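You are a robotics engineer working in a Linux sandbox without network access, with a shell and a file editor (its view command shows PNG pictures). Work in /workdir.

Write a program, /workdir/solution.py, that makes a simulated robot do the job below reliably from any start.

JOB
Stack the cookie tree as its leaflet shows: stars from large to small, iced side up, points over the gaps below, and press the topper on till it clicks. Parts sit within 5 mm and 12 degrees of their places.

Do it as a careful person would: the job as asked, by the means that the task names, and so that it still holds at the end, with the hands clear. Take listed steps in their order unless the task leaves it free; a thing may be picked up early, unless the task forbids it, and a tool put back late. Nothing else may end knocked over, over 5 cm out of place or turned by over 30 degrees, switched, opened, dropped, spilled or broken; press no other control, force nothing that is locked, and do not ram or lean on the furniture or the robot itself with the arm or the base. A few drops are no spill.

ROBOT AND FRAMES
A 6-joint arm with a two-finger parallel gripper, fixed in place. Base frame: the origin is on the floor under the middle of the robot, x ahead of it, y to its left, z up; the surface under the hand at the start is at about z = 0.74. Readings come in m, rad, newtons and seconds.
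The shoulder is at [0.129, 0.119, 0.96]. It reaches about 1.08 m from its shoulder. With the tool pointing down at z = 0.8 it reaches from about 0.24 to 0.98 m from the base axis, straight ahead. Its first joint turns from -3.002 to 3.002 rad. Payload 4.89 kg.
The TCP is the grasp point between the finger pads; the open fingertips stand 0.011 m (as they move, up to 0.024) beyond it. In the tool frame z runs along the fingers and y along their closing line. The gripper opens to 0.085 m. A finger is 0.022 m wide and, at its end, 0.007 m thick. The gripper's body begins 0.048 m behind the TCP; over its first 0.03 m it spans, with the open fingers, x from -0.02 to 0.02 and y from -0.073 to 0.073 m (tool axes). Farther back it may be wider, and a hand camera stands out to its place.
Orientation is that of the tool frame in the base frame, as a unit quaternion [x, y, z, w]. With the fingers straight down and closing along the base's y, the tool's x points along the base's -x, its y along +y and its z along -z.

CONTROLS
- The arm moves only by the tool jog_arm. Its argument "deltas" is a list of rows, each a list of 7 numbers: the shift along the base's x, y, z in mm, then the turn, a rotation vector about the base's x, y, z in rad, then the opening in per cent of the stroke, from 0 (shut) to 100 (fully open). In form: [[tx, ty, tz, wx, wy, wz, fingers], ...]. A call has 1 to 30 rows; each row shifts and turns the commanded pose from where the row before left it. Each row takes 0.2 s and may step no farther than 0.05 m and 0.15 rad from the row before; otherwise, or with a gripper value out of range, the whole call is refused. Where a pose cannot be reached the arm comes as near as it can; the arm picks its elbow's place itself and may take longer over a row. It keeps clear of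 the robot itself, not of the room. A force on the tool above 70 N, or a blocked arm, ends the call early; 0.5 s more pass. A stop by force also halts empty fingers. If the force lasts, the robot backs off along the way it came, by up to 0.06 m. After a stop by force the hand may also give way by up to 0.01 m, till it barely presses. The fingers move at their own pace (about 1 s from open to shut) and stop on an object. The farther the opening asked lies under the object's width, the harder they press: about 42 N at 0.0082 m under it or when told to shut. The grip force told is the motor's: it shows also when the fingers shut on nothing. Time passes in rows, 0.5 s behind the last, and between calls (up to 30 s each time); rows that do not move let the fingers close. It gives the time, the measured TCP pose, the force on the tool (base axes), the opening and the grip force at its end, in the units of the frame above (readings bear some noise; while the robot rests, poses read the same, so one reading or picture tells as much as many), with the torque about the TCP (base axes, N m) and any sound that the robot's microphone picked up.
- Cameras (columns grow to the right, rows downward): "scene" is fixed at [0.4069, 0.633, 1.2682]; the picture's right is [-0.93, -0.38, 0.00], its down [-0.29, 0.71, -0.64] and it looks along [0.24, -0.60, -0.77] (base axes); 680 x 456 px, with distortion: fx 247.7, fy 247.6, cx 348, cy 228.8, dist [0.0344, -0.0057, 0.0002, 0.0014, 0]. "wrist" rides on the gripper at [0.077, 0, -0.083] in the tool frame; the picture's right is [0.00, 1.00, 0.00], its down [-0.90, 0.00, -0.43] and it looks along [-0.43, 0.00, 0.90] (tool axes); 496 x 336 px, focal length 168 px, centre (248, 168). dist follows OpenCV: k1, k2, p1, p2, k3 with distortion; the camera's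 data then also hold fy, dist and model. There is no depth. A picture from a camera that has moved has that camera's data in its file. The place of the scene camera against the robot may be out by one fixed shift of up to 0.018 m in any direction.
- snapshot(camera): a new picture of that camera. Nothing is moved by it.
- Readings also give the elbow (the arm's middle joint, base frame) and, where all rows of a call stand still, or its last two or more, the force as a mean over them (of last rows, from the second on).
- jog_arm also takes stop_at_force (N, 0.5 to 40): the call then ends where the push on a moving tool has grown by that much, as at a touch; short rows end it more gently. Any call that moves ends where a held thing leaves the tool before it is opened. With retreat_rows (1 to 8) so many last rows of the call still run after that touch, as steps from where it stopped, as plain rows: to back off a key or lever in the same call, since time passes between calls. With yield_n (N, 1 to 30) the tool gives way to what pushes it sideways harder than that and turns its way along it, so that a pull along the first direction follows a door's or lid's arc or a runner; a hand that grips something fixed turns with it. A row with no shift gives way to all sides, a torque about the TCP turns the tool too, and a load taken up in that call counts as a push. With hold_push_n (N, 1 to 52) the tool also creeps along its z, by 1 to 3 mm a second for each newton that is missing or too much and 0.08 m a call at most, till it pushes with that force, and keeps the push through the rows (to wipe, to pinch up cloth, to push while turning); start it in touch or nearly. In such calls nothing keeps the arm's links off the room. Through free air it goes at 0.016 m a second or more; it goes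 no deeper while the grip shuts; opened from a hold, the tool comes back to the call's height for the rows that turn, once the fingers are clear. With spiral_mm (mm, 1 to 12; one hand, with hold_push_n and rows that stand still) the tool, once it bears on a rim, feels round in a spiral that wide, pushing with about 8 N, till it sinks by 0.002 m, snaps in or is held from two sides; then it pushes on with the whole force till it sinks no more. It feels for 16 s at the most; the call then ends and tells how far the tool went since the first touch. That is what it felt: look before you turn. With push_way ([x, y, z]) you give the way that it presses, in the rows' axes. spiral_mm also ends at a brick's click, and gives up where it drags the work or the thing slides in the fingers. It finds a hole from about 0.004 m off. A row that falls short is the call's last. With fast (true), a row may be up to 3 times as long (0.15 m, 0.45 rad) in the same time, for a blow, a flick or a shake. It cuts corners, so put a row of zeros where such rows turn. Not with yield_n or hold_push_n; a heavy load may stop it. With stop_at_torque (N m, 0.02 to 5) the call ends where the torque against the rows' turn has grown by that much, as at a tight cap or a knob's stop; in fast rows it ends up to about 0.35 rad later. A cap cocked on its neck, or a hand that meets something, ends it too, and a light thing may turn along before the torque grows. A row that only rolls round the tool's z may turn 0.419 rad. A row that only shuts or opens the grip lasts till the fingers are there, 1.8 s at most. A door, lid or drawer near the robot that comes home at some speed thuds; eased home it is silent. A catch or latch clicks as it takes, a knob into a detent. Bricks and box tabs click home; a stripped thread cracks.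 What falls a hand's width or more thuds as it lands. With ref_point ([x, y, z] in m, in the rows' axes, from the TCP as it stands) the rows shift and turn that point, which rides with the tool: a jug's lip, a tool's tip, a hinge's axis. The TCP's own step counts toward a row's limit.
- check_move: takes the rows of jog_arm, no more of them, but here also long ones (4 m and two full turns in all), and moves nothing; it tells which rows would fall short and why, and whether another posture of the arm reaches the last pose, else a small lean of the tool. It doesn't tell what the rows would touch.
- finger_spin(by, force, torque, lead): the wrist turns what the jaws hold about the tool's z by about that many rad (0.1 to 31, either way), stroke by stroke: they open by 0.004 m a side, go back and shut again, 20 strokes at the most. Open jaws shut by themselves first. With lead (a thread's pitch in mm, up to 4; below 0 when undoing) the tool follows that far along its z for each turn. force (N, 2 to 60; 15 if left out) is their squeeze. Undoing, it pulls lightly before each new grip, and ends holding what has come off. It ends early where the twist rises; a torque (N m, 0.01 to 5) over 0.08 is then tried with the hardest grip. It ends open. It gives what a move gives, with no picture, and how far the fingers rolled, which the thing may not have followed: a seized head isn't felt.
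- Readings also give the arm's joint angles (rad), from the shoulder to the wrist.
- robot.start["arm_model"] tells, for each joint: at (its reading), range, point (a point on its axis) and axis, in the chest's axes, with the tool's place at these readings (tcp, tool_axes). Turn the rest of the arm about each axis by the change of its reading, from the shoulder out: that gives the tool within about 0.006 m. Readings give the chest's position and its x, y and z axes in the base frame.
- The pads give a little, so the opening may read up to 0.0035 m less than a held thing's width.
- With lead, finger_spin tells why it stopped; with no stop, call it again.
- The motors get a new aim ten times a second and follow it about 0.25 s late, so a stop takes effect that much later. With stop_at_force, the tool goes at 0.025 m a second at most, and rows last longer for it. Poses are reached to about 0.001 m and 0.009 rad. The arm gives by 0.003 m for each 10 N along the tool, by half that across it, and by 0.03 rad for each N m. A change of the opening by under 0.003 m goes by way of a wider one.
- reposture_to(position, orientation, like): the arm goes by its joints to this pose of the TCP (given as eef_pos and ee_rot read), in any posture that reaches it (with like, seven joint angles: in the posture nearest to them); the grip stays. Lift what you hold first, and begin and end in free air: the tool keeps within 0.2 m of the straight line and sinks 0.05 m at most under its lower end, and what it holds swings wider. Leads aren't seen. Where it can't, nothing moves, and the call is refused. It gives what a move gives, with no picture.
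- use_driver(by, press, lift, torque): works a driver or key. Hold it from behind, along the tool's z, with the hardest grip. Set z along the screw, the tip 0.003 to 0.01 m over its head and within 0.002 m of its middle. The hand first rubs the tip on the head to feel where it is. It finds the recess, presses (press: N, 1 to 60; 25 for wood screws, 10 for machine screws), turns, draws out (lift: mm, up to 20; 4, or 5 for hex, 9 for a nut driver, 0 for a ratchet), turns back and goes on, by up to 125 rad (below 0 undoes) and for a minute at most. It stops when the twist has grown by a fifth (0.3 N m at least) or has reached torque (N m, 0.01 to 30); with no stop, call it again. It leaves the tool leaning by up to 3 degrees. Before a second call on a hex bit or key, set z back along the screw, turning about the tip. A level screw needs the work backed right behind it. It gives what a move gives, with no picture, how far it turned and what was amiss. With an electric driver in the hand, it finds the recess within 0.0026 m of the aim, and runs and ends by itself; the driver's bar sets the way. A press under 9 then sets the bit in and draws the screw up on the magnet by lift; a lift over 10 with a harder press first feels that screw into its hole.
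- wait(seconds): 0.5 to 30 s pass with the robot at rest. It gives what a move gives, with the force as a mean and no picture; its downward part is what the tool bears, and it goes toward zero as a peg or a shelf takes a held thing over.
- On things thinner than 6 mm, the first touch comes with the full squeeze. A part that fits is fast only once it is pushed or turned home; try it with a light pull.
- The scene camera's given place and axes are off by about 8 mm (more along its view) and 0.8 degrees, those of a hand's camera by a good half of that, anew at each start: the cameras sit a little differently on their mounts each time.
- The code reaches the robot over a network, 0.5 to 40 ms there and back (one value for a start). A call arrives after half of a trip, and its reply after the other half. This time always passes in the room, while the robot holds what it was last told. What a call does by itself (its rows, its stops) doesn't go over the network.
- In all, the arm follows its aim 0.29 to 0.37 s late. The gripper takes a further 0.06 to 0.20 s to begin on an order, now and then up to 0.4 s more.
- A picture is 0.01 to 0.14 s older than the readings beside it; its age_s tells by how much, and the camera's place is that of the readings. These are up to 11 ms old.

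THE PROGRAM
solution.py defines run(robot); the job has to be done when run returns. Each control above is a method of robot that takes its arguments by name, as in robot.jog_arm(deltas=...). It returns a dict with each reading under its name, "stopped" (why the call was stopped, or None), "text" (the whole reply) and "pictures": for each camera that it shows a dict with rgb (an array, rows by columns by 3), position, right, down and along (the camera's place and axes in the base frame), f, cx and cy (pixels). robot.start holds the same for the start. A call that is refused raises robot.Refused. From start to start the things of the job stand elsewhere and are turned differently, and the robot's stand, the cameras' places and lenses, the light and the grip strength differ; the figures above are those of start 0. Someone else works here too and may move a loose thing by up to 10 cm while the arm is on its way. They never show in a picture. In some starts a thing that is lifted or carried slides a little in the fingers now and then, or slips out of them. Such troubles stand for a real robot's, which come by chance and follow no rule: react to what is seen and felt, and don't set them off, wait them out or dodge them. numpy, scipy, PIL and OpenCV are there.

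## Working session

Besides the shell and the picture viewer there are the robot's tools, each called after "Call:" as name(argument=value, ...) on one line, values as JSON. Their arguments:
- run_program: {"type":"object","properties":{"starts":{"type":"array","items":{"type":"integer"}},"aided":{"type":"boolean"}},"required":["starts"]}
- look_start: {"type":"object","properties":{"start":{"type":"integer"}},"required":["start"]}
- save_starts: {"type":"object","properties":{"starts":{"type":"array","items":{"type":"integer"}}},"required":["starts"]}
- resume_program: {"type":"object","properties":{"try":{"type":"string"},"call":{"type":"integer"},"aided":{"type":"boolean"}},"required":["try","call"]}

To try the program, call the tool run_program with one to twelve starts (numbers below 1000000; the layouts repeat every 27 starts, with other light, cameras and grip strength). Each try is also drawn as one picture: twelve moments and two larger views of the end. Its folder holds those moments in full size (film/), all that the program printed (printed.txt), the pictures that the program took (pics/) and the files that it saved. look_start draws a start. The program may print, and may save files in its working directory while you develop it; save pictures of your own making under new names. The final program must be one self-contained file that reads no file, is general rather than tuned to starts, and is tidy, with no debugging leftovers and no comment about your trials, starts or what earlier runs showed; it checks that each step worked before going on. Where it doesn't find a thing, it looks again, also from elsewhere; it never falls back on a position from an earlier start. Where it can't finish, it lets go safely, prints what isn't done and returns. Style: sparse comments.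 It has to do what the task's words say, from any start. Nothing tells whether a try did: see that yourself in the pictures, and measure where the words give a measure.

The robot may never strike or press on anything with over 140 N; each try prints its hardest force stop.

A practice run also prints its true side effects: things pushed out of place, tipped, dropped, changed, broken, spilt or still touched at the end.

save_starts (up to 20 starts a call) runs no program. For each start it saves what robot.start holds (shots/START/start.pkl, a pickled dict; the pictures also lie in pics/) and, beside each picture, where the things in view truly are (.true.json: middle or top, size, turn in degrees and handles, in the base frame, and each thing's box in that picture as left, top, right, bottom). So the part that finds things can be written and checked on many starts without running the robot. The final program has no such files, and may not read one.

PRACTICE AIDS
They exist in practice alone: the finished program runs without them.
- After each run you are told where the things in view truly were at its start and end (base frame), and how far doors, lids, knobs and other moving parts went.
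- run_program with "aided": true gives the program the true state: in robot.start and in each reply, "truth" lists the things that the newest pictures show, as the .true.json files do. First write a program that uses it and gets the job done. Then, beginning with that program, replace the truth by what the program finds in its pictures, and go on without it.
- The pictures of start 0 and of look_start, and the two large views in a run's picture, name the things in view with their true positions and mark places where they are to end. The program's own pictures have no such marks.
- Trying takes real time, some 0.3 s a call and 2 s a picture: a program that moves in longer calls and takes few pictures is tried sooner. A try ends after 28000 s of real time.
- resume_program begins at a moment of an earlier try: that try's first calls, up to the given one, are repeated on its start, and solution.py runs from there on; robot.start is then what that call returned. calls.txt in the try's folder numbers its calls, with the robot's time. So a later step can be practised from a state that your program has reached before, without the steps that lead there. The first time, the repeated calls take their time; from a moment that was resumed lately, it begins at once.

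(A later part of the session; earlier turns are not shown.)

```bash
cd /workdir; cat src/d_view.py src/e_fit.py src/f_find.py
```

```text
# ---------------------------------------------------------------- pictures

MOUNT = pose((0.077, 0, -0.083), spin("ZX", [90, -25.5]))


def sample(image, pixels):
    flat = pixels.reshape(-1, 2)
    padded = np.vstack([flat, np.zeros((-len(flat) % 1024, 2))]).astype(np.float32)
    values = cv2.remap(image, padded.reshape(-1, 1024, 2), None, cv2.INTER_LINEAR)
    return values.reshape(-1, *image.shape[2:])[:len(flat)].reshape(pixels.shape[:-1] + image.shape[2:])


def warmth(rgb):
    return (rgb[..., 0] - rgb[..., 2]) / (rgb.sum(-1) + 0.1)


def unclipped(rgb):
    """Where red is burnt out, restore it as on dough or, if there is little blue, as on the topper."""
    red, green, blue = rgb.transpose(2, 0, 1)
    restored = green + np.interp(blue / (green + 0.01), [0.45, 0.55], [0.35, 1]) * (green - blue)
    return np.dstack([np.where(red > 0.97, np.maximum(red, restored), red), green, blue])


class Eye:
    """What all pictures share: colour balance, how keen edges look, and the camera's seat on its mount."""

    def __init__(self, picture):
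        rgb = picture["rgb"].reshape(-1, 3) / 255.0
        rgb = rgb[(rgb.min(1) > 0.2) & (rgb.max(1) < 0.9)]
        self.gain = 1 / np.median(rgb / rgb.mean(1, keepdims=True), axis=0)
        self.offset, self.seat, self.keen = np.zeros(3), np.eye(4), 1.0

    def align(self, views):
        """Find the shift from the camera's told places to the tool's readings, less what rides with the camera."""
        rows = np.vstack([np.c_[np.eye(3), view.told[:3, 2]] for view in views])
        misses = np.concatenate([(view.tool @ MOUNT - view.told)[:3, 3] for view in views])
        self.offset = np.linalg.lstsq(rows, misses, rcond=None)[0][:3]


class View:
    def __init__(self, eye, picture, tool, opening, load=None):
        self.eye, self.tool, self.load = eye, tool, load
        axes = np.c_[picture["right"], picture["down"], picture["along"]]
        self.told = pose(picture["position"], Rotation.from_matrix(axes).as_matrix())
        self.focal, self.centre = picture["f"], np.array([picture["cx"], picture["cy"]]) - 0.5
        self.rgb = (unclipped(picture["rgb"] / 255) * eye.gain).astype(np.float32)
        self.burnt = cv2.erode((picture["rgb"].min(2) > 235).astype(np.float32), np.ones((3, 3)))
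        self.clear = np.ones(self.rgb.shape[:2], np.float32)
        for box in hand_boxes(opening)[:7]:
            self.hide(carry(tool, corners(box)))
        self.clear[:2] = self.clear[-2:] = self.clear[:, :2] = self.clear[:, -2:] = 0

    @property
    def camera(self):
        return shifted(self.told, self.eye.offset) @ self.eye.seat

    def project(self, points):
        camera = self.camera
        local = (points - camera[:3, 3]) @ camera[:3, :3]
        return self.focal * local[..., :2] / np.maximum(local[..., 2:], 0.004) + self.centre

    def hide(self, points):
        hull = cv2.convexHull(np.rint(self.project(points)).astype(np.int32))
        cv2.fillConvexPoly(self.clear, hull, 0)
        cv2.polylines(self.clear, [hull], True, 0, 7)

    def without(self, things):
        """This view with what these things and the held part cover left out."""
        view = copy.copy(self)
        view.clear = self.clear.copy()
        for thing in filter(None, [self.load, *things]):
            for piece, _ in thing.shape.pieces:
                view.hide(carry(thing.frame, piece))
        return view

    def sharpness(self, points):
        """Pixels per millimetre on a level surface at these points; 0 where they don't show."""
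        sight = self.camera[:3, 3] - points
        distance = np.linalg.norm(sight, axis=-1)
        shown = (sample(self.clear, self.project(points)) > 0.99) & (sight @ self.camera[:3, 2] < 0)
        return shown * np.sqrt(np.maximum(sight[..., 2], 0) / distance) * self.focal / distance / 1000


def chart(views, height, area=GRID[..., 0] > 0):
    """A map of the table at this height, from the sharpest views with the least glare."""
    left, top, width, depth = cv2.boundingRect(cv2.dilate(area.astype(np.uint8), np.ones((41, 41))))
    window = np.s_[top:top + depth, left:left + width]
    points = np.dstack([GRID, np.broadcast_to(height, area.shape)])[window].astype(np.float32)
    total, (weights, sharpest) = np.zeros((*area.shape, 3)), np.zeros((2, *area.shape))
    for view in views:
        rgb, sharpness = sample(view.rgb, view.project(points)), view.sharpness(points)
        glare = cv2.blur(rgb.min(2), (25, 25))
        weight = (sharpness / np.maximum(glare, 0.45)) ** 6
        weight *= cv2.erode(cv2.blur((sharpness > 0).astype(np.float32), (9, 9)), disc(0.006))
        total[window] += weight[..., None] * rgb
        weights[window] += weight
        sharpest[window] = np.maximum(sharpest[window], sharpness * (weight > 0))
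    return (total / (weights[..., None] + 1e-20)).astype(np.float32), sharpest


def best_views(views, points, count):
    rated = sorted(((view.sharpness(np.atleast_2d(points)).mean(), k) for k, view in enumerate(views)), reverse=True)
    return [views[k] for sharpness, k in rated[:count] if sharpness > 0.4 * rated[0][0]]


# ---------------------------------------------------------------- fitting shapes to pictures

EDGE_KINDS = ["warm", "icing", "hole", "any"]
FREE = np.array([0.02, 0.02, 0.02, 0.5, 0.5, 0.5])
LOOSE = np.array([0.01, 0.01, 0.004, 0.2, 0.2, 0.3])
ON_ROD = np.array([0.001, 0.001, 0.004, 0.03, 0.03, 0.3])
TURNING = np.array([0.0007, 0.0007, 0.001, 0.01, 0.01, 0.1])
SINKING = np.array([0.0003, 0.0003, 0.004, 0.01, 0.01, 0.02])
HINGED = np.array([0.0003, 0.0003, 0.004, 0.01, 0.15, 0.02])
FLAT = np.array([0.02, 0.02, 1e-5, 1e-4, 1e-4, 0.5])


def outward(pixels):
    step = np.roll(pixels, -1, axis=0) - pixels
    sense = np.sign((pixels[:, 0] * step[:, 1] - pixels[:, 1] * step[:, 0]).sum())
    return sense * unit(step[:, ::-1] * [1, -1]), np.linalg.norm(step, axis=1)


def edges_of(thing, view):
    """Points (in the thing's frame) where edges should show, their normals and kinds."""
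    loops, hulls = [], []
    for piece, kind in thing.shape.pieces:
        pixels = view.project(carry(thing.frame, piece))
        order = cv2.convexHull(pixels.astype(np.float32), returnPoints=False)[:, 0]
        loops.append((piece[order], pixels[order], kind))
    eye_level = (inverse(thing.frame) @ view.camera)[2, 3]
    loops += [(loop, view.project(carry(thing.frame, loop)), kind)
              for loop, kind in thing.shape.lines if (eye_level - loop[0, 2]) * np.sign(loop[0, 2] - 0.005) > 0.01]
    found = []
    for number, (loop, pixels, kind) in enumerate(loops):
        normals, lengths = outward(pixels)
        is_hull = number < len(thing.shape.pieces)
        if is_hull:
            hulls.append((normals, (normals * pixels).sum(1)))
        ends = np.cumsum(lengths)
        spacing = max(2.0, ends[-1] / 250)
        along = np.arange(spacing / 2, ends[-1], spacing)
        side = np.searchsorted(ends, along)
        share = ((ends[side] - along) / lengths[side])[:, None]
        points = share * loop[side] + (1 - share) * loop[(side + 1) % len(loop)]
        found.append(np.c_[points, normals[side], np.tile([EDGE_KINDS.index(kind), is_hull], (len(side), 1))])
    found = np.vstack(found)
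    pixels = view.project(carry(thing.frame, found[:, :3]))
    shown = sample(view.clear, pixels) > 0.99
    for normals, limits in hulls:
        shown &= (found[:, 6] == 0) | (((pixels + 1.5 * found[:, 3:5]) @ normals.T > limits).any(1))
    return found[shown, :3], found[shown, 3:5], found[shown, 5].astype(int)


def seek(view, pixels, normals, kinds, reach):
    """How far along its normal each edge really lies, and how plain it is."""
    pitch = max(0.5, reach / 8)
    steps = pitch * np.arange(-round(reach / pitch) - 3, round(reach / pitch) + 4)
    rgb = sample(view.rgb, pixels[:, None] + steps[:, None] * normals[:, None])
    light, warm, pale = rgb.mean(2), warmth(rgb), rgb[..., 2]
    local = light[:, 3:-1] + light[:, 1:-3] + 0.2
    responses = np.stack([
        (warm[:, 1:-3] - warm[:, 3:-1]) / 0.08,
        (pale[:, 2:-2] - np.maximum(pale[:, :-4], pale[:, 4:])) / local / 0.04,
        (light[:, 3:-1] - light[:, 1:-3]) / local / 0.1,
        np.linalg.norm(rgb[:, 3:-1] - rgb[:, 1:-3], axis=2) / local / 0.12])
    rows, steps = np.arange(len(pixels)), steps[2:-2]
    response = responses[kinds, rows]
    before, here, after = response[:, :-2], response[:, 1:-1], response[:, 2:]
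    merit = np.sqrt(np.maximum(here, 0)) * np.exp(-0.5 * (steps[1:-1] / reach) ** 2)
    merit *= (here >= before) & (here >= after)
    best = merit.argmax(1)
    before, here, after = before[rows, best], here[rows, best], after[rows, best]
    peak = np.clip(0.5 * (before - after) / np.minimum(before - 2 * here + after, -1e-6), -0.5, 0.5)
    return steps[1:-1][best] + pitch * peak, np.clip(here, 0, 1) * (merit[rows, best] > 0)


def equations(thing, views, reach):
    """Normal equations for a twist of the thing and of the camera's seat, and the match per view."""
    matrix, vector, matches = np.zeros((12, 12)), np.zeros(12), []
    for view in views:
        points, normals, kinds = edges_of(thing, view)
        if len(points) < 8:
            continue
        relative = inverse(view.camera) @ thing.frame
        local = carry(relative, points)
        scale = view.focal / 1000 / max(np.median(local[:, 2]), 0.03)
        span = max(1.5, reach * scale)
        pixels = view.project(carry(thing.frame, points))
        miss, plain = seek(view, pixels, normals, kinds, span)
        slope = np.c_[normals, -(normals * local[:, :2]).sum(1) / local[:, 2]] * view.focal / local[:, 2:]
        own = slope @ relative[:3, :3]
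        rows = np.c_[own, np.cross(points, own), -slope, -np.cross(local, slope)]
        weight = plain / (1 + (miss / (0.35 * span)) ** 2) ** 1.5
        matrix += rows.T @ (rows * weight[:, None])
        vector += rows.T @ (miss * weight)
        burnt = sample(view.burnt, pixels) * (kinds == EDGE_KINDS.index("any"))
        count = max(len(points) - burnt.sum(), len(points) / 2)
        matches.append((count, plain @ np.exp(-(miss / max(0.8, 0.6 * scale)) ** 2) / count / view.eye.keen))
    return matrix, vector, np.reshape(matches, (-1, 2))


def fit(thing, views, slack=FREE, reaches=(4, 3, 2, 2, 1, 1), pivot=np.eye(4)):
    """The thing moved to where the views show it.

    Slack tells how freely it moves along and about the pivot's axes. Each round looks for
    the edges within its reach, in millimetres.
    """
    axes = pivot[:3, :3]
    basis = np.block([[axes, np.cross(pivot[:3, 3], axes.T).T], [np.zeros((3, 3)), axes]])
    moved = Thing(thing.shape, thing.frame)
    for reach in reaches:
        matrix, vector, matches = equations(moved, views, reach)
        pull = difference(moved.frame @ pivot, thing.frame @ pivot) / slack ** 2
        step = np.linalg.solve(basis.T @ matrix[:6, :6] @ basis + np.diag(slack ** -2.0), vector[:6] @ basis + pull)
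        moved.frame = moved.frame @ pivot @ twist(step) @ inverse(pivot)
    moved.match = (matches[:, 0] @ matches[:, 1]) / max(matches[:, 0].sum(), 1)
    return moved


def calibrate(eye, sightings, reaches):
    """Find the camera's seat from (thing, views, slack); the things are moved along."""
    firsts = [thing.frame for thing, _, _ in sightings]
    spread = np.array([0.004] * 3 + [0.008] * 3)
    for reach in reaches:
        matrix, vector = np.diag(spread ** -2.0), difference(eye.seat, np.eye(4)) / spread ** 2
        parts = []
        for (thing, views, slack), first in zip(sightings, firsts):
            full, right, _ = equations(thing, views, reach)
            own = np.linalg.inv(full[:6, :6] + np.diag(slack ** -2.0))
            pull = right[:6] + difference(thing.frame, first) / slack ** 2
            matrix += full[6:, 6:] - full[6:, :6] @ own @ full[:6, 6:]
            vector += right[6:] - full[6:, :6] @ own @ pull
            parts.append((own @ pull, own @ full[:6, 6:]))
        step = np.linalg.solve(matrix, vector)
        eye.seat = eye.seat @ twist(step)
        for (thing, _, _), (alone, coupling) in zip(sightings, parts):
            thing.frame = thing.frame @ twist(alone - coupling @ step)


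# ---------------------------------------------------------------- finding things

YELLOW = 0.63


def peaks(score, least, spacing, most):
    score = score.copy()
    for _ in range(most):
        cell = np.unravel_index(score.argmax(), score.shape)
        if score[cell] < least:
            break
        yield cell
        cv2.circle(score, (int(cell[1]), int(cell[0])), int(spacing / CELL), float("-inf"), -1)


def band_mean(image, inner, outer):
    reach = int(outer / CELL) + 1
    radius = np.hypot(*np.ogrid[-reach:reach + 1, -reach:reach + 1]) * CELL
    kernel = np.clip(np.minimum(radius - inner, outer - radius) / CELL + 0.5, 0, 1)
    return cv2.filter2D(image.astype(np.float32), -1, kernel / kernel.sum())


def hue(rgb):
    """Among warm colours: 0 for red, 1 for yellow."""
    return (rgb[..., 1] - rgb[..., 2]) / np.maximum(rgb[..., 0] - rgb[..., 2], 0.01)


def opened(mask, kernel):
    return cv2.morphologyEx(mask.astype(np.uint8), cv2.MORPH_OPEN, kernel)


def fit_around(stand, views):
    """The best fit from here and from all round, since the base's lower edge looks like its upper one."""
    guesses = [stand] + [Thing(stand.shape, shifted(stand.frame, 0.01 * level(way))) for way in range(0, 360, 60)]
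    return ranked(fit(guess, views, FLAT, (6, 4, 3, 2, 1, 1)) for guess in guesses)[0]


def find_stand(views, shape):
    """The stand is a green disc with a rod."""
    rgb, sharpest = chart(views, TABLE + BASE_THICK)
    green = (rgb[..., 1] - np.maximum(rgb[..., 0], rgb[..., 2] - 0.01)) / (rgb.sum(2) + 0.1)
    green = np.clip(green / 0.012, 0, 1) * (sharpest > 0.15)
    score = band_mean(green, 0, BASE_RADIUS) - 0.5 * band_mean(green, BASE_RADIUS + 0.01, BASE_RADIUS + 0.03)
    fits = [fit_around(fit(Thing(shape, pose((*GRID[cell], TABLE))), views, FLAT, (16, 12, 8)), views)
            for cell in peaks(score, 0.3, 0.1, 3)]
    return next((stand for stand in ranked(fits) if stand.match > 0.2), None)


def find_surface(views):
    """Height map of the table with its blue boards."""
    rgb, sharpest = chart(views, TABLE + BOARD_THICK)
    blue = (warmth(rgb) < -0.1) & (sharpest > 0.15)
    if blue.any():
        blue &= rgb[..., 2] - rgb[..., 0] > 0.5 * np.median((rgb[..., 2] - rgb[..., 0])[blue])
    surface = np.full(blue.shape, TABLE, np.float32)
    for contour in cv2.findContours(opened(blue, disc(0.012)), cv2.RETR_EXTERNAL, cv2.CHAIN_APPROX_NONE)[0]:
        if cv2.contourArea(contour) * CELL ** 2 > 0.02:
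            box = cv2.boxPoints(cv2.minAreaRect(contour))
            paint(surface, GRID[0, 0] + CELL * box[:, ::-1], TABLE + BOARD_THICK)
    return surface


def find_leaflet(views, stand):
    """Height map of the leaflet, which leans back from a long pale edge behind the stand."""
    rgb, sharpest = chart(views, TABLE)
    light = np.log(rgb.min(2) + 0.02)
    ahead, aside = (GRID - stand.frame[:2, 3]).transpose(2, 0, 1)
    plain = cv2.erode(((np.abs(warmth(rgb)) < 0.1) & (sharpest > 0.1)).astype(np.uint8), disc(0.006))
    step = np.clip(np.roll(light, -2, axis=0) - np.roll(light, 2, axis=0), -0.1, 0.25) * plain
    behind_stand = (ahead > 0.09) & (ahead < 0.48) & (np.abs(aside) < 0.2)
    half = int(LEAFLET_WIDTH / 2 / CELL)
    edges = []
    for rise in range(-16, 17):
        kernel = cv2.line(np.zeros((33, 2 * half + 1), np.float32), (0, 16 - rise), (2 * half, 16 + rise), 1)
        score = cv2.filter2D(step, -1, kernel / kernel.sum()) * behind_stand
        edges += [(score[cell], rise / half, *GRID[cell]) for cell in peaks(score, 0.06, 0.1, 1)]
    if not edges:
        return np.full(light.shape, TABLE, np.float32)
    _, slope, x, y = max(edges)
    depth = GRID[..., 0] - x - slope * (GRID[..., 1] - y)
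    inside = (depth > -0.003) & (np.abs(GRID[..., 1] - y) < LEAFLET_WIDTH / 2 + 0.015)
    return (TABLE + inside * np.clip(1.5 * depth, 0.008, 0.28)).astype(np.float32)


def leanings(frame, height, angle):
    """The frame raised a little and tipped about its middle in six directions."""
    middle = pose(height / 2 * UP)
    tips = [twist(np.r_[0.002 * UP, np.radians(angle) * level(heading)]) for heading in range(0, 360, 60)]
    return [frame @ middle @ tip @ inverse(middle) for tip in tips]


def best_fit(guesses, views, keep=3):
    """Try all guesses briefly, and the best of them in full."""
    rough = ranked(fit(guess, views, LOOSE, (7, 5, 3)) for guess in guesses)
    return ranked(fit(thing, views, LOOSE) for thing in rough[:keep])[0]


def best_size(star, views):
    """Go through the next sizes for as long as they match better."""
    first = STARS.index(star.shape)
    for shapes in (STARS[first + 1:], STARS[:first][::-1]):
        for shape in shapes:
            other = fit(Thing(shape, star.frame), views, LOOSE)
            if other.match <= star.match:
                break
            star = other
    return star


def bare_dough(shape, z):
    return circle(max(0.009, 0.3 * shape.radius), z)


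def icing(star, views):
    """How plainly the star's top shows its white line, and its dots: below 0 if not, 0 if it is not seen closely."""
    radius, outline = star.shape.radius, star.shape.lines[0][0]
    marks = [np.vstack([share * outline + (1 - share) * np.roll(outline, 1, axis=0) for share in (0.2, 0.5, 0.8)]),
             circle(np.clip(0.0183, 0.61 * radius, 0.75 * radius), STAR_THICK, 6),
             bare_dough(star.shape, STAR_THICK)]
    score = np.zeros(2)
    for view in views:
        sight = view.camera[:3, 3] - star.middle
        weight = max(unit(sight) @ star.frame[:3, 2] - 0.2, 0) * max(0.24 - np.linalg.norm(sight), 0)
        on_line, on_dots, on_dough = (colours_at(carry(star.frame, points), [view]) for points in marks)
        if weight and min(len(on_line), len(on_dots), len(on_dough)) > 1:
            white = 0.7 * np.median(warmth(on_dough)) - np.median(warmth(on_line))
            red = 0.88 * np.median(on_dough @ [0, 1, -1]) - np.median(on_dots @ [0, 1, -1])
            score += weight * len(on_dots) * np.array([white, red])
    return score


def size_and_side(star, views):
    """Both are told by the icing; a star that shows none keeps the size that it was taken for."""
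    plain = []
    for side in (star, star.flipped()):
        side = fit(side, views, LOOSE)
        sized = best_size(side, views)
        score = icing(sized, views).min()
        if score > 0:
            return sized
        plain.append((score, side))
    return max(plain, key=lambda pair: pair[0])[1]


def star_template(shape, yaw):
    mask = np.zeros((4 * 71, 4 * 71), np.uint8)
    for piece, _ in shape.pieces:
        cells = 4 * (piece @ spin("z", yaw).T)[:, 1::-1] / CELL + 141.5
        cv2.fillConvexPoly(mask, cv2.convexHull(np.rint(cells).astype(np.int32)), 1)
    inside = cv2.resize(mask.astype(np.float32), (71, 71), interpolation=cv2.INTER_AREA)
    border = cv2.dilate(inside, disc(0.012)) - cv2.dilate(inside, disc(0.002))
    return inside / inside.sum() - border / border.sum()


STAR_TEMPLATES = [[(yaw, star_template(shape, yaw)) for yaw in range(0, 60, 6)] for shape in STARS]


def star_guesses(rgb, surface, cell):
    brown = np.clip(warmth(rgb) / 0.05 - 1, 0, 1).astype(np.float32)
    patch = cv2.getRectSubPix(brown, (101, 101), (float(cell[1]), float(cell[0])))
    rated = []
    for shape, templates in zip(STARS, STAR_TEMPLATES):
        scores = np.array([cv2.matchTemplate(patch, template, cv2.TM_CCORR) for _, template in templates])
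        turn, row, column = np.unravel_index(scores.argmax(), scores.shape)
        spot = GRID[cell] + CELL * np.array([row - 15, column - 15])
        frame = pose((*spot, surface[cell_of(spot)]), spin("z", templates[turn][0]))
        rated.append((scores.max(), Thing(shape, frame)))
    return [thing for score, thing in sorted(rated, key=lambda pair: -pair[0])[:2] if score > 0.4]


def topper_guesses(spot):
    upright = [pose(spot, spin("z", yaw)) for yaw in range(0, 180, 30)]
    lying = [pose(spot + height * UP, spin("ZYZ", [yaw, lean, roll])) @ pose(-0.019 * UP)
             for yaw in range(0, 360, 20) for height, lean, roll in ((0.0097, 101, 0), (0.0133, 80, 90))]
    on_head = [pose(spot + 0.0138 * UP, spin("ZX", [yaw, 144])) @ pose((PLATE_RADIUS - TOPPER_HEIGHT) * UP)
               for yaw in range(0, 360, 30)]
    return [Thing(TOPPER, frame) for frame in upright + lying + on_head]


def rim_guesses(spot):
    frames = [pose(spot + RING_RADIUS * UP, spin("ZY", [heading, 90])) for heading in range(0, 180, 30)]
    return [Thing(RING, frame @ pose(-RING_THICK / 2 * UP)) for frame in frames]


def settle_on(guesses, views):
    """The best fit near these guesses, also leaning as on the edge of a board."""
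    thing = best_fit(guesses, views)
    if thing.match < (0.75 if thing.shape is RING else 0.6) and thing.shape is not TOPPER:
        leaning = [Thing(guess.shape, frame) for guess in guesses for frame in
                   leanings(guess.frame, guess.shape.height, 30 if guess.shape is RING else 9)]
        thing = best_fit([thing] + leaning, views)
    return thing


def colours_at(points, views):
    """The colour of each of these points, as a median over the views that show it."""
    pixels = [view.project(points) for view in views]
    rgb = np.array([sample(view.rgb, where) for view, where in zip(views, pixels)])
    hidden = np.array([sample(view.clear, where) < 0.99 for view, where in zip(views, pixels)])
    median = np.ma.median(np.ma.array(rgb, mask=hidden[..., None].repeat(3, 2)), axis=0)
    return median.filled(0)[~hidden.all(0)]


def is_white(ring, views):
    """Whether the upper side of a ring is colourless, and lighter than the ground or its hole."""
    ground = colours_at(ring.middle + circle(0.021, -0.006, 12), views).min(1)
    top = colours_at(carry(ring.frame, circle(0.0085, RING_THICK, 12)), views)
    hole = colours_at(carry(ring.frame, circle(0.0015, RING_THICK - 0.002, 4)), views)
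    on_rim = lean_of(ring.frame) > 60
    if on_rim:
        tread = carry(ring.frame, circle(RING_RADIUS, RING_THICK / 2, 48))
        top = colours_at(tread[tread[:, 2].argsort()[-8:]], views)
    if len(top) < 3 or len(hole) < 1 or len(ground) < 3 + 3 * on_rim or np.mean(np.abs(warmth(top)) < 0.07) < 0.7:
        return False
    light = np.percentile(top.mean(1), 30)
    if on_rim:
        return light > 1.1 * np.percentile(ground, 85) and ring.match > 0.5
    return (light > 1.1 * np.median(ground) and light + ring.match > 1) or light > max(0.55, 1.5 * hole.mean())


def ring_shows(seat, views):
    """Whether the place of a ring on the rod is colourless, and lighter than what it would lie on."""
    top = colours_at(carry(seat, circle(0.0085, RING_THICK)), views)
    below = colours_at(carry(seat, circle(0.02, 0)), views)
    return (min(len(top), len(below)) > 4 and np.mean(np.abs(warmth(top)) < 0.07) > 0.6
            and np.median(top[:, 2]) > 1.4 * np.median(below[:, 2]))


def is_real(thing, views, strictness=0.0):
    """Whether a fitted shape has enough of its edges, and the right colour all over."""
    shape = thing.shape
    if not views or thing.match < {"star": 0.25, "ring": 0.42, "topper": 0.33}[shape.kind] + strictness:
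        return False
    if shape is RING:
        return is_white(thing, views)
    inner = bare_dough(shape, STAR_THICK * (1 + thing.frame[2, 2]) / 2)
    if shape is TOPPER:
        inner = np.vstack([0.55 * piece + 0.45 * piece.mean(0) for piece, _ in shape.pieces])
    rgb = colours_at(carry(thing.frame, inner), views)
    if len(rgb) < 10 or np.mean(warmth(rgb) > 0.07) < 0.85:
        return False
    return (np.median(hue(rgb)) > YELLOW) == (shape is TOPPER)


def find_parts(views, surface, area, known):
    """Stars, rings and the topper that lie on this surface in this area, other than the known things."""
    smooth = cv2.GaussianBlur(surface, (0, 0), 4)
    rgb, sharpest = chart(views, smooth + STAR_THICK, area)
    area = (area & (sharpest > 0.25)).astype(np.uint8)
    found = []

    def consider(guesses):
        nearest = best_views(views, guesses[0].middle, 4) if guesses else []
        if nearest:
            thing = settle_on(guesses, nearest)
            if thing.shape in STARS:
                thing = best_size(thing, nearest)
                if icing(thing, nearest)[0] < 0:
                    return
            if is_real(thing, nearest) and all(
                    np.linalg.norm(thing.middle - other.middle) > 0.015 for other in known + found):
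                found.append(thing)
                paint(area, thing.points, 0)

    for thing in known:
        if thing.middle[2] > surface[cell_of(thing.middle)]:
            paint(area, thing.points, 0)
    warm, yellow = warmth(rgb) > 0.1, hue(rgb) > YELLOW
    for cell in peaks(band_mean(warm * ~yellow * area, 0.005, 0.015), 0.5, 0.02, 40):
        if area[cell]:
            consider(star_guesses(rgb, smooth, cell))
    pale = rgb.min(2)
    rim = band_mean(pale, 0.006, 0.011)
    score = (2 * rim - band_mean(pale, -1, 0.004) - band_mean(pale, 0.014, 0.019)) / (rim + 0.1)
    white = (np.abs(band_mean(warmth(rgb), 0.006, 0.011)) < 0.08) & (rim > 0.3)
    for cell in peaks(score * area * white, 0.15, 0.018, 16):
        consider([Thing(RING, pose((*GRID[cell], smooth[cell])))])
    if sum(thing.shape is RING for thing in known + found) < len(STARS):
        rgb = chart(views, smooth + 0.022, area)[0]
        white = np.abs(band_mean(warmth(rgb), -1, 0.006)) < 0.08
        score = (band_mean(rgb.min(2), -1, 0.006) - band_mean(rgb.min(2), 0.02, 0.026)) / (rim + 0.1)
        for cell in peaks(score * area * white, 0.2, 0.025, 5):
            consider(rim_guesses(np.append(GRID[cell], smooth[cell])))
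    if not any(thing.shape is TOPPER for thing in known):
        blobs = cv2.morphologyEx((yellow & warm).astype(np.uint8), cv2.MORPH_CLOSE, disc(0.004))
        count, labels, sizes, _ = cv2.connectedComponentsWithStats(blobs)
        for k in range(1, count):
            blob = (labels == k) & (area > 0)
            if blob.sum() * CELL ** 2 > 0.0002 and sizes[k, 2:4].max() * CELL < 0.1:
                spot = GRID[blob].mean(0)
                consider(topper_guesses(np.append(spot, smooth[cell_of(spot)])))
    return found


def unexplained(view, shape, known):
    """A picture that is 1 where the shape's colour shows, -1 where it doesn't and 0 on known things."""
    rgb = cv2.GaussianBlur(view.rgb, (0, 0), 0.7)
    coloured = np.clip(warmth(rgb) / 0.03 - 3, -1, 1)
    coloured[(hue(rgb) > YELLOW) != (shape is TOPPER)] = -1
    coloured = cv2.morphologyEx(coloured, cv2.MORPH_CLOSE, np.ones((3, 3)))
    return cv2.GaussianBlur(coloured * view.without(known).clear, (0, 0), 1)


def find_tumbled(shape, views, area, known):
    """A star or the topper in any pose: first where its colour is left over, then how it fills that place."""
    pictures = [unexplained(view, shape, known) for view in views]

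    def filled(points):
        return sum(sample(picture, view.project(points)) for picture, view in zip(pictures, views))

    places = []
    for height in np.arange(TABLE + 0.008, TABLE + ROD_TOP, 0.01):
        score = np.zeros(area[::3, ::3].shape, np.float32)
        spots = GRID[::3, ::3][area[::3, ::3]]
        score[area[::3, ::3]] = np.maximum(filled(np.c_[spots, np.full(len(spots), height)]), 0) ** 2
        score = cv2.GaussianBlur(score, (0, 0), 1.5)
        cell = np.unravel_index(score.argmax(), score.shape)
        places.append((score[cell], *GRID[::3, ::3][cell], height))
    place = np.array(max(places)[1:])

    centre = shape.height / 2 * UP
    inner = np.vstack([0.85 * piece[::len(piece) // 16 + 1] + 0.15 * piece.mean(0) - centre
                       for piece, _ in shape.pieces])
    random = np.random.default_rng(0)
    turns = Rotation.from_quat(random.normal(size=(4000, 4))).as_matrix()
    middles = place + random.normal(0, 0.25 * shape.radius, (4000, 3))
    for spread in (0.25, 0.18, 0.12, 0.08, 0.05, 0.03, 0.02):
        points = inner @ turns.transpose(0, 2, 1) + middles[:, None]
        score = filled(points).mean(1) - 100 * np.maximum(TABLE - points[..., 2].min(1), 0)
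        best = np.argsort(-score)[:50]
        guesses = [Thing(shape, pose(middles[k] - turns[k] @ centre, turns[k])) for k in best[::5]]
        turns = Rotation.from_rotvec(random.normal(0, spread, (2000, 3))).as_matrix() @ turns[best].repeat(40, 0)
        middles = middles[best].repeat(40, 0) + random.normal(0, 0.6 * spread * shape.radius, (2000, 3))
    return guesses
```

View /workdir/runs/041_start98/film.png

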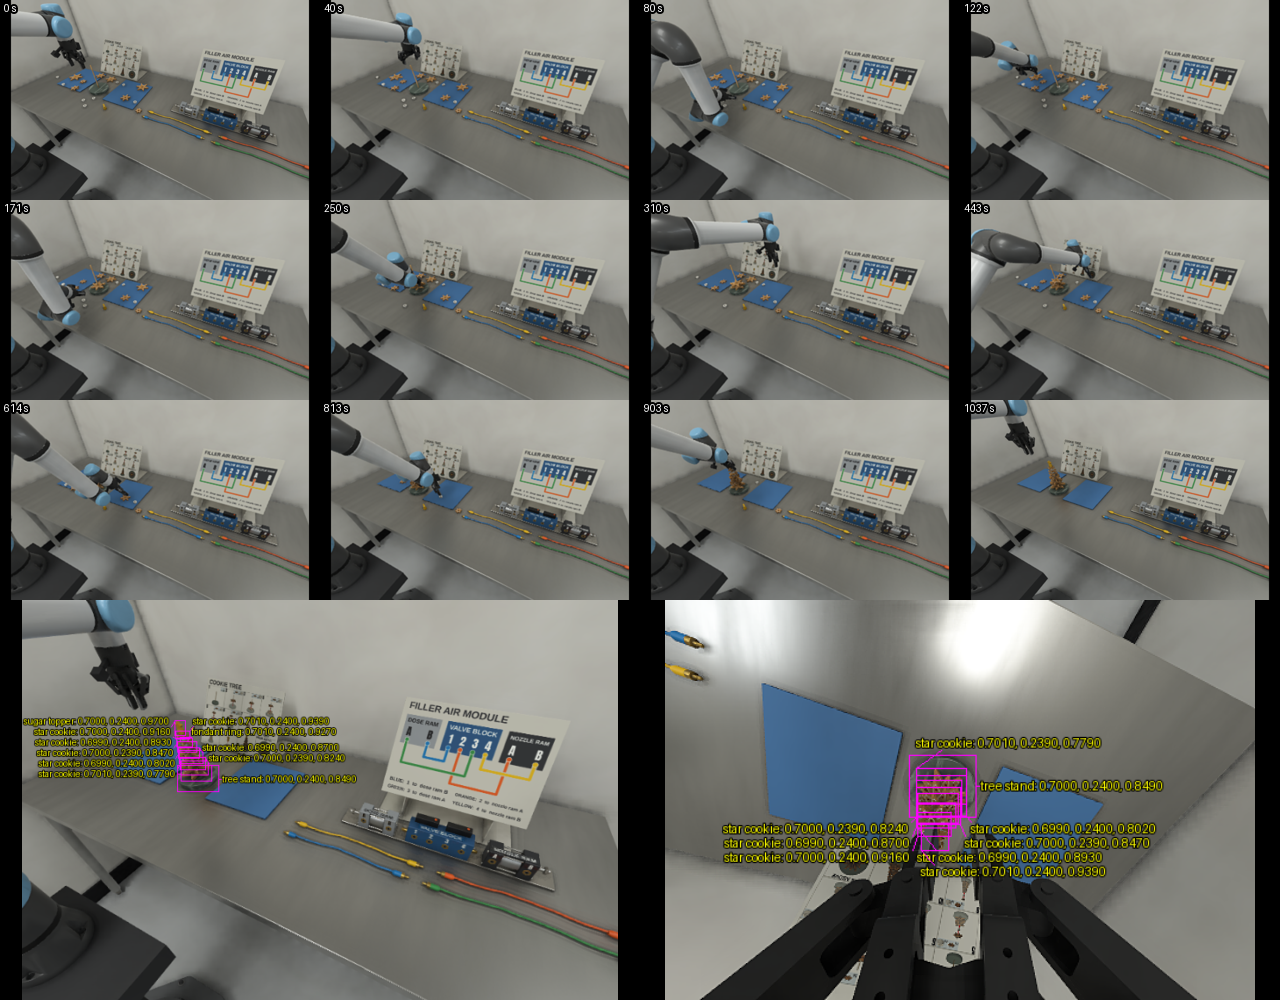

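```bash
cd /workdir; grep -n -i -E "left the tool" runs/041_start98/calls.txt | cut -c1-200; head -5 runs/041_start98/calls.txt | cut -c1-200; ls runs/041_start98/pics | grep png | tr '\n' ' ' | cut -c1-2600
```

```text
1 1.7 s jog_arm
2 1.7 s snapshot
3 6.1 s jog_arm
4 6.2 s snapshot
5 9.5 s jog_arm
000_scene.png 000_wrist.png 002_wrist.png 005_wrist.png 007_wrist.png 010_wrist.png 012_wrist.png 015_wrist.png 017_wrist.png 020_wrist.png 022_wrist.png 025_wrist.png 027_wrist.png 030_wrist.png 033_wrist.png 035_wrist.png 051_wrist.png 065_wrist.png 069_wrist.png 071_wrist.png 084_wrist.png 089_wrist.png 096_wrist.png 100_wrist.png 102_wrist.png 112_wrist.png 123_wrist.png 127_wrist.png 129_wrist.png 142_wrist.png 146_wrist.png 152_wrist.png 155_wrist.png 158_wrist.png 174_wrist.png 176_wrist.png 179_wrist.png 181_wrist.png 183_wrist.png 185_wrist.png 188_wrist.png 190_wrist.png 192_wrist.png 194_wrist.png 197_wrist.png 199_wrist.png 212_wrist.png 214_wrist.png 216_wrist.png 225_wrist.png 228_wrist.png 230_wrist.png 233_wrist.png 235_wrist.png 243_wrist.png 249_wrist.png 254_wrist.png 258_wrist.png 260_wrist.png 262_wrist.png 264_wrist.png 266_wrist.png 278_wrist.png 280_wrist.png 282_wrist.png 291_wrist.png 294_wrist.png 297_wrist.png 307_wrist.png 311_wrist.png 317_wrist.png 320_wrist.png 322_wrist.png 331_wrist.png 342_wrist.png 345_wrist.png 347_wrist.png 359_wrist.png 363_wrist.png 368_wrist.png 371_wrist.png 373_wrist.png 375_wrist.png 387_wrist.png 400_wrist.png 403_wrist.png 405_wrist.png 407_wrist.png 417_wrist.png 421_wrist.png 426_wrist.png 429_wrist.png 431_wrist.png 433_wrist.png 446_wrist.png 448_wrist.png 450_wrist.png 452_wrist.png 454_wrist.png 456_wrist.png 458_wrist.png 460_wrist.png 462_wrist.png 464_wrist.png 467_wrist.png 469_wrist.png 471_wrist.png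 480_wrist.png 482_wrist.png 484_wrist.png 491_wrist.png 495_wrist.png 497_wrist.png 499_wrist.png 501_wrist.png 513_wrist.png 520_wrist.png 526_wrist.png 529_wrist.png 531_wrist.png 543_wrist.png 551_wrist.png 555_wrist.png 557_wrist.png 566_wrist.png 572_wrist.png 577_wrist.png 580_wrist.png 582_wrist.png 584_wrist.png 587_wrist.png 595_wrist.png 603_wrist.png 
```

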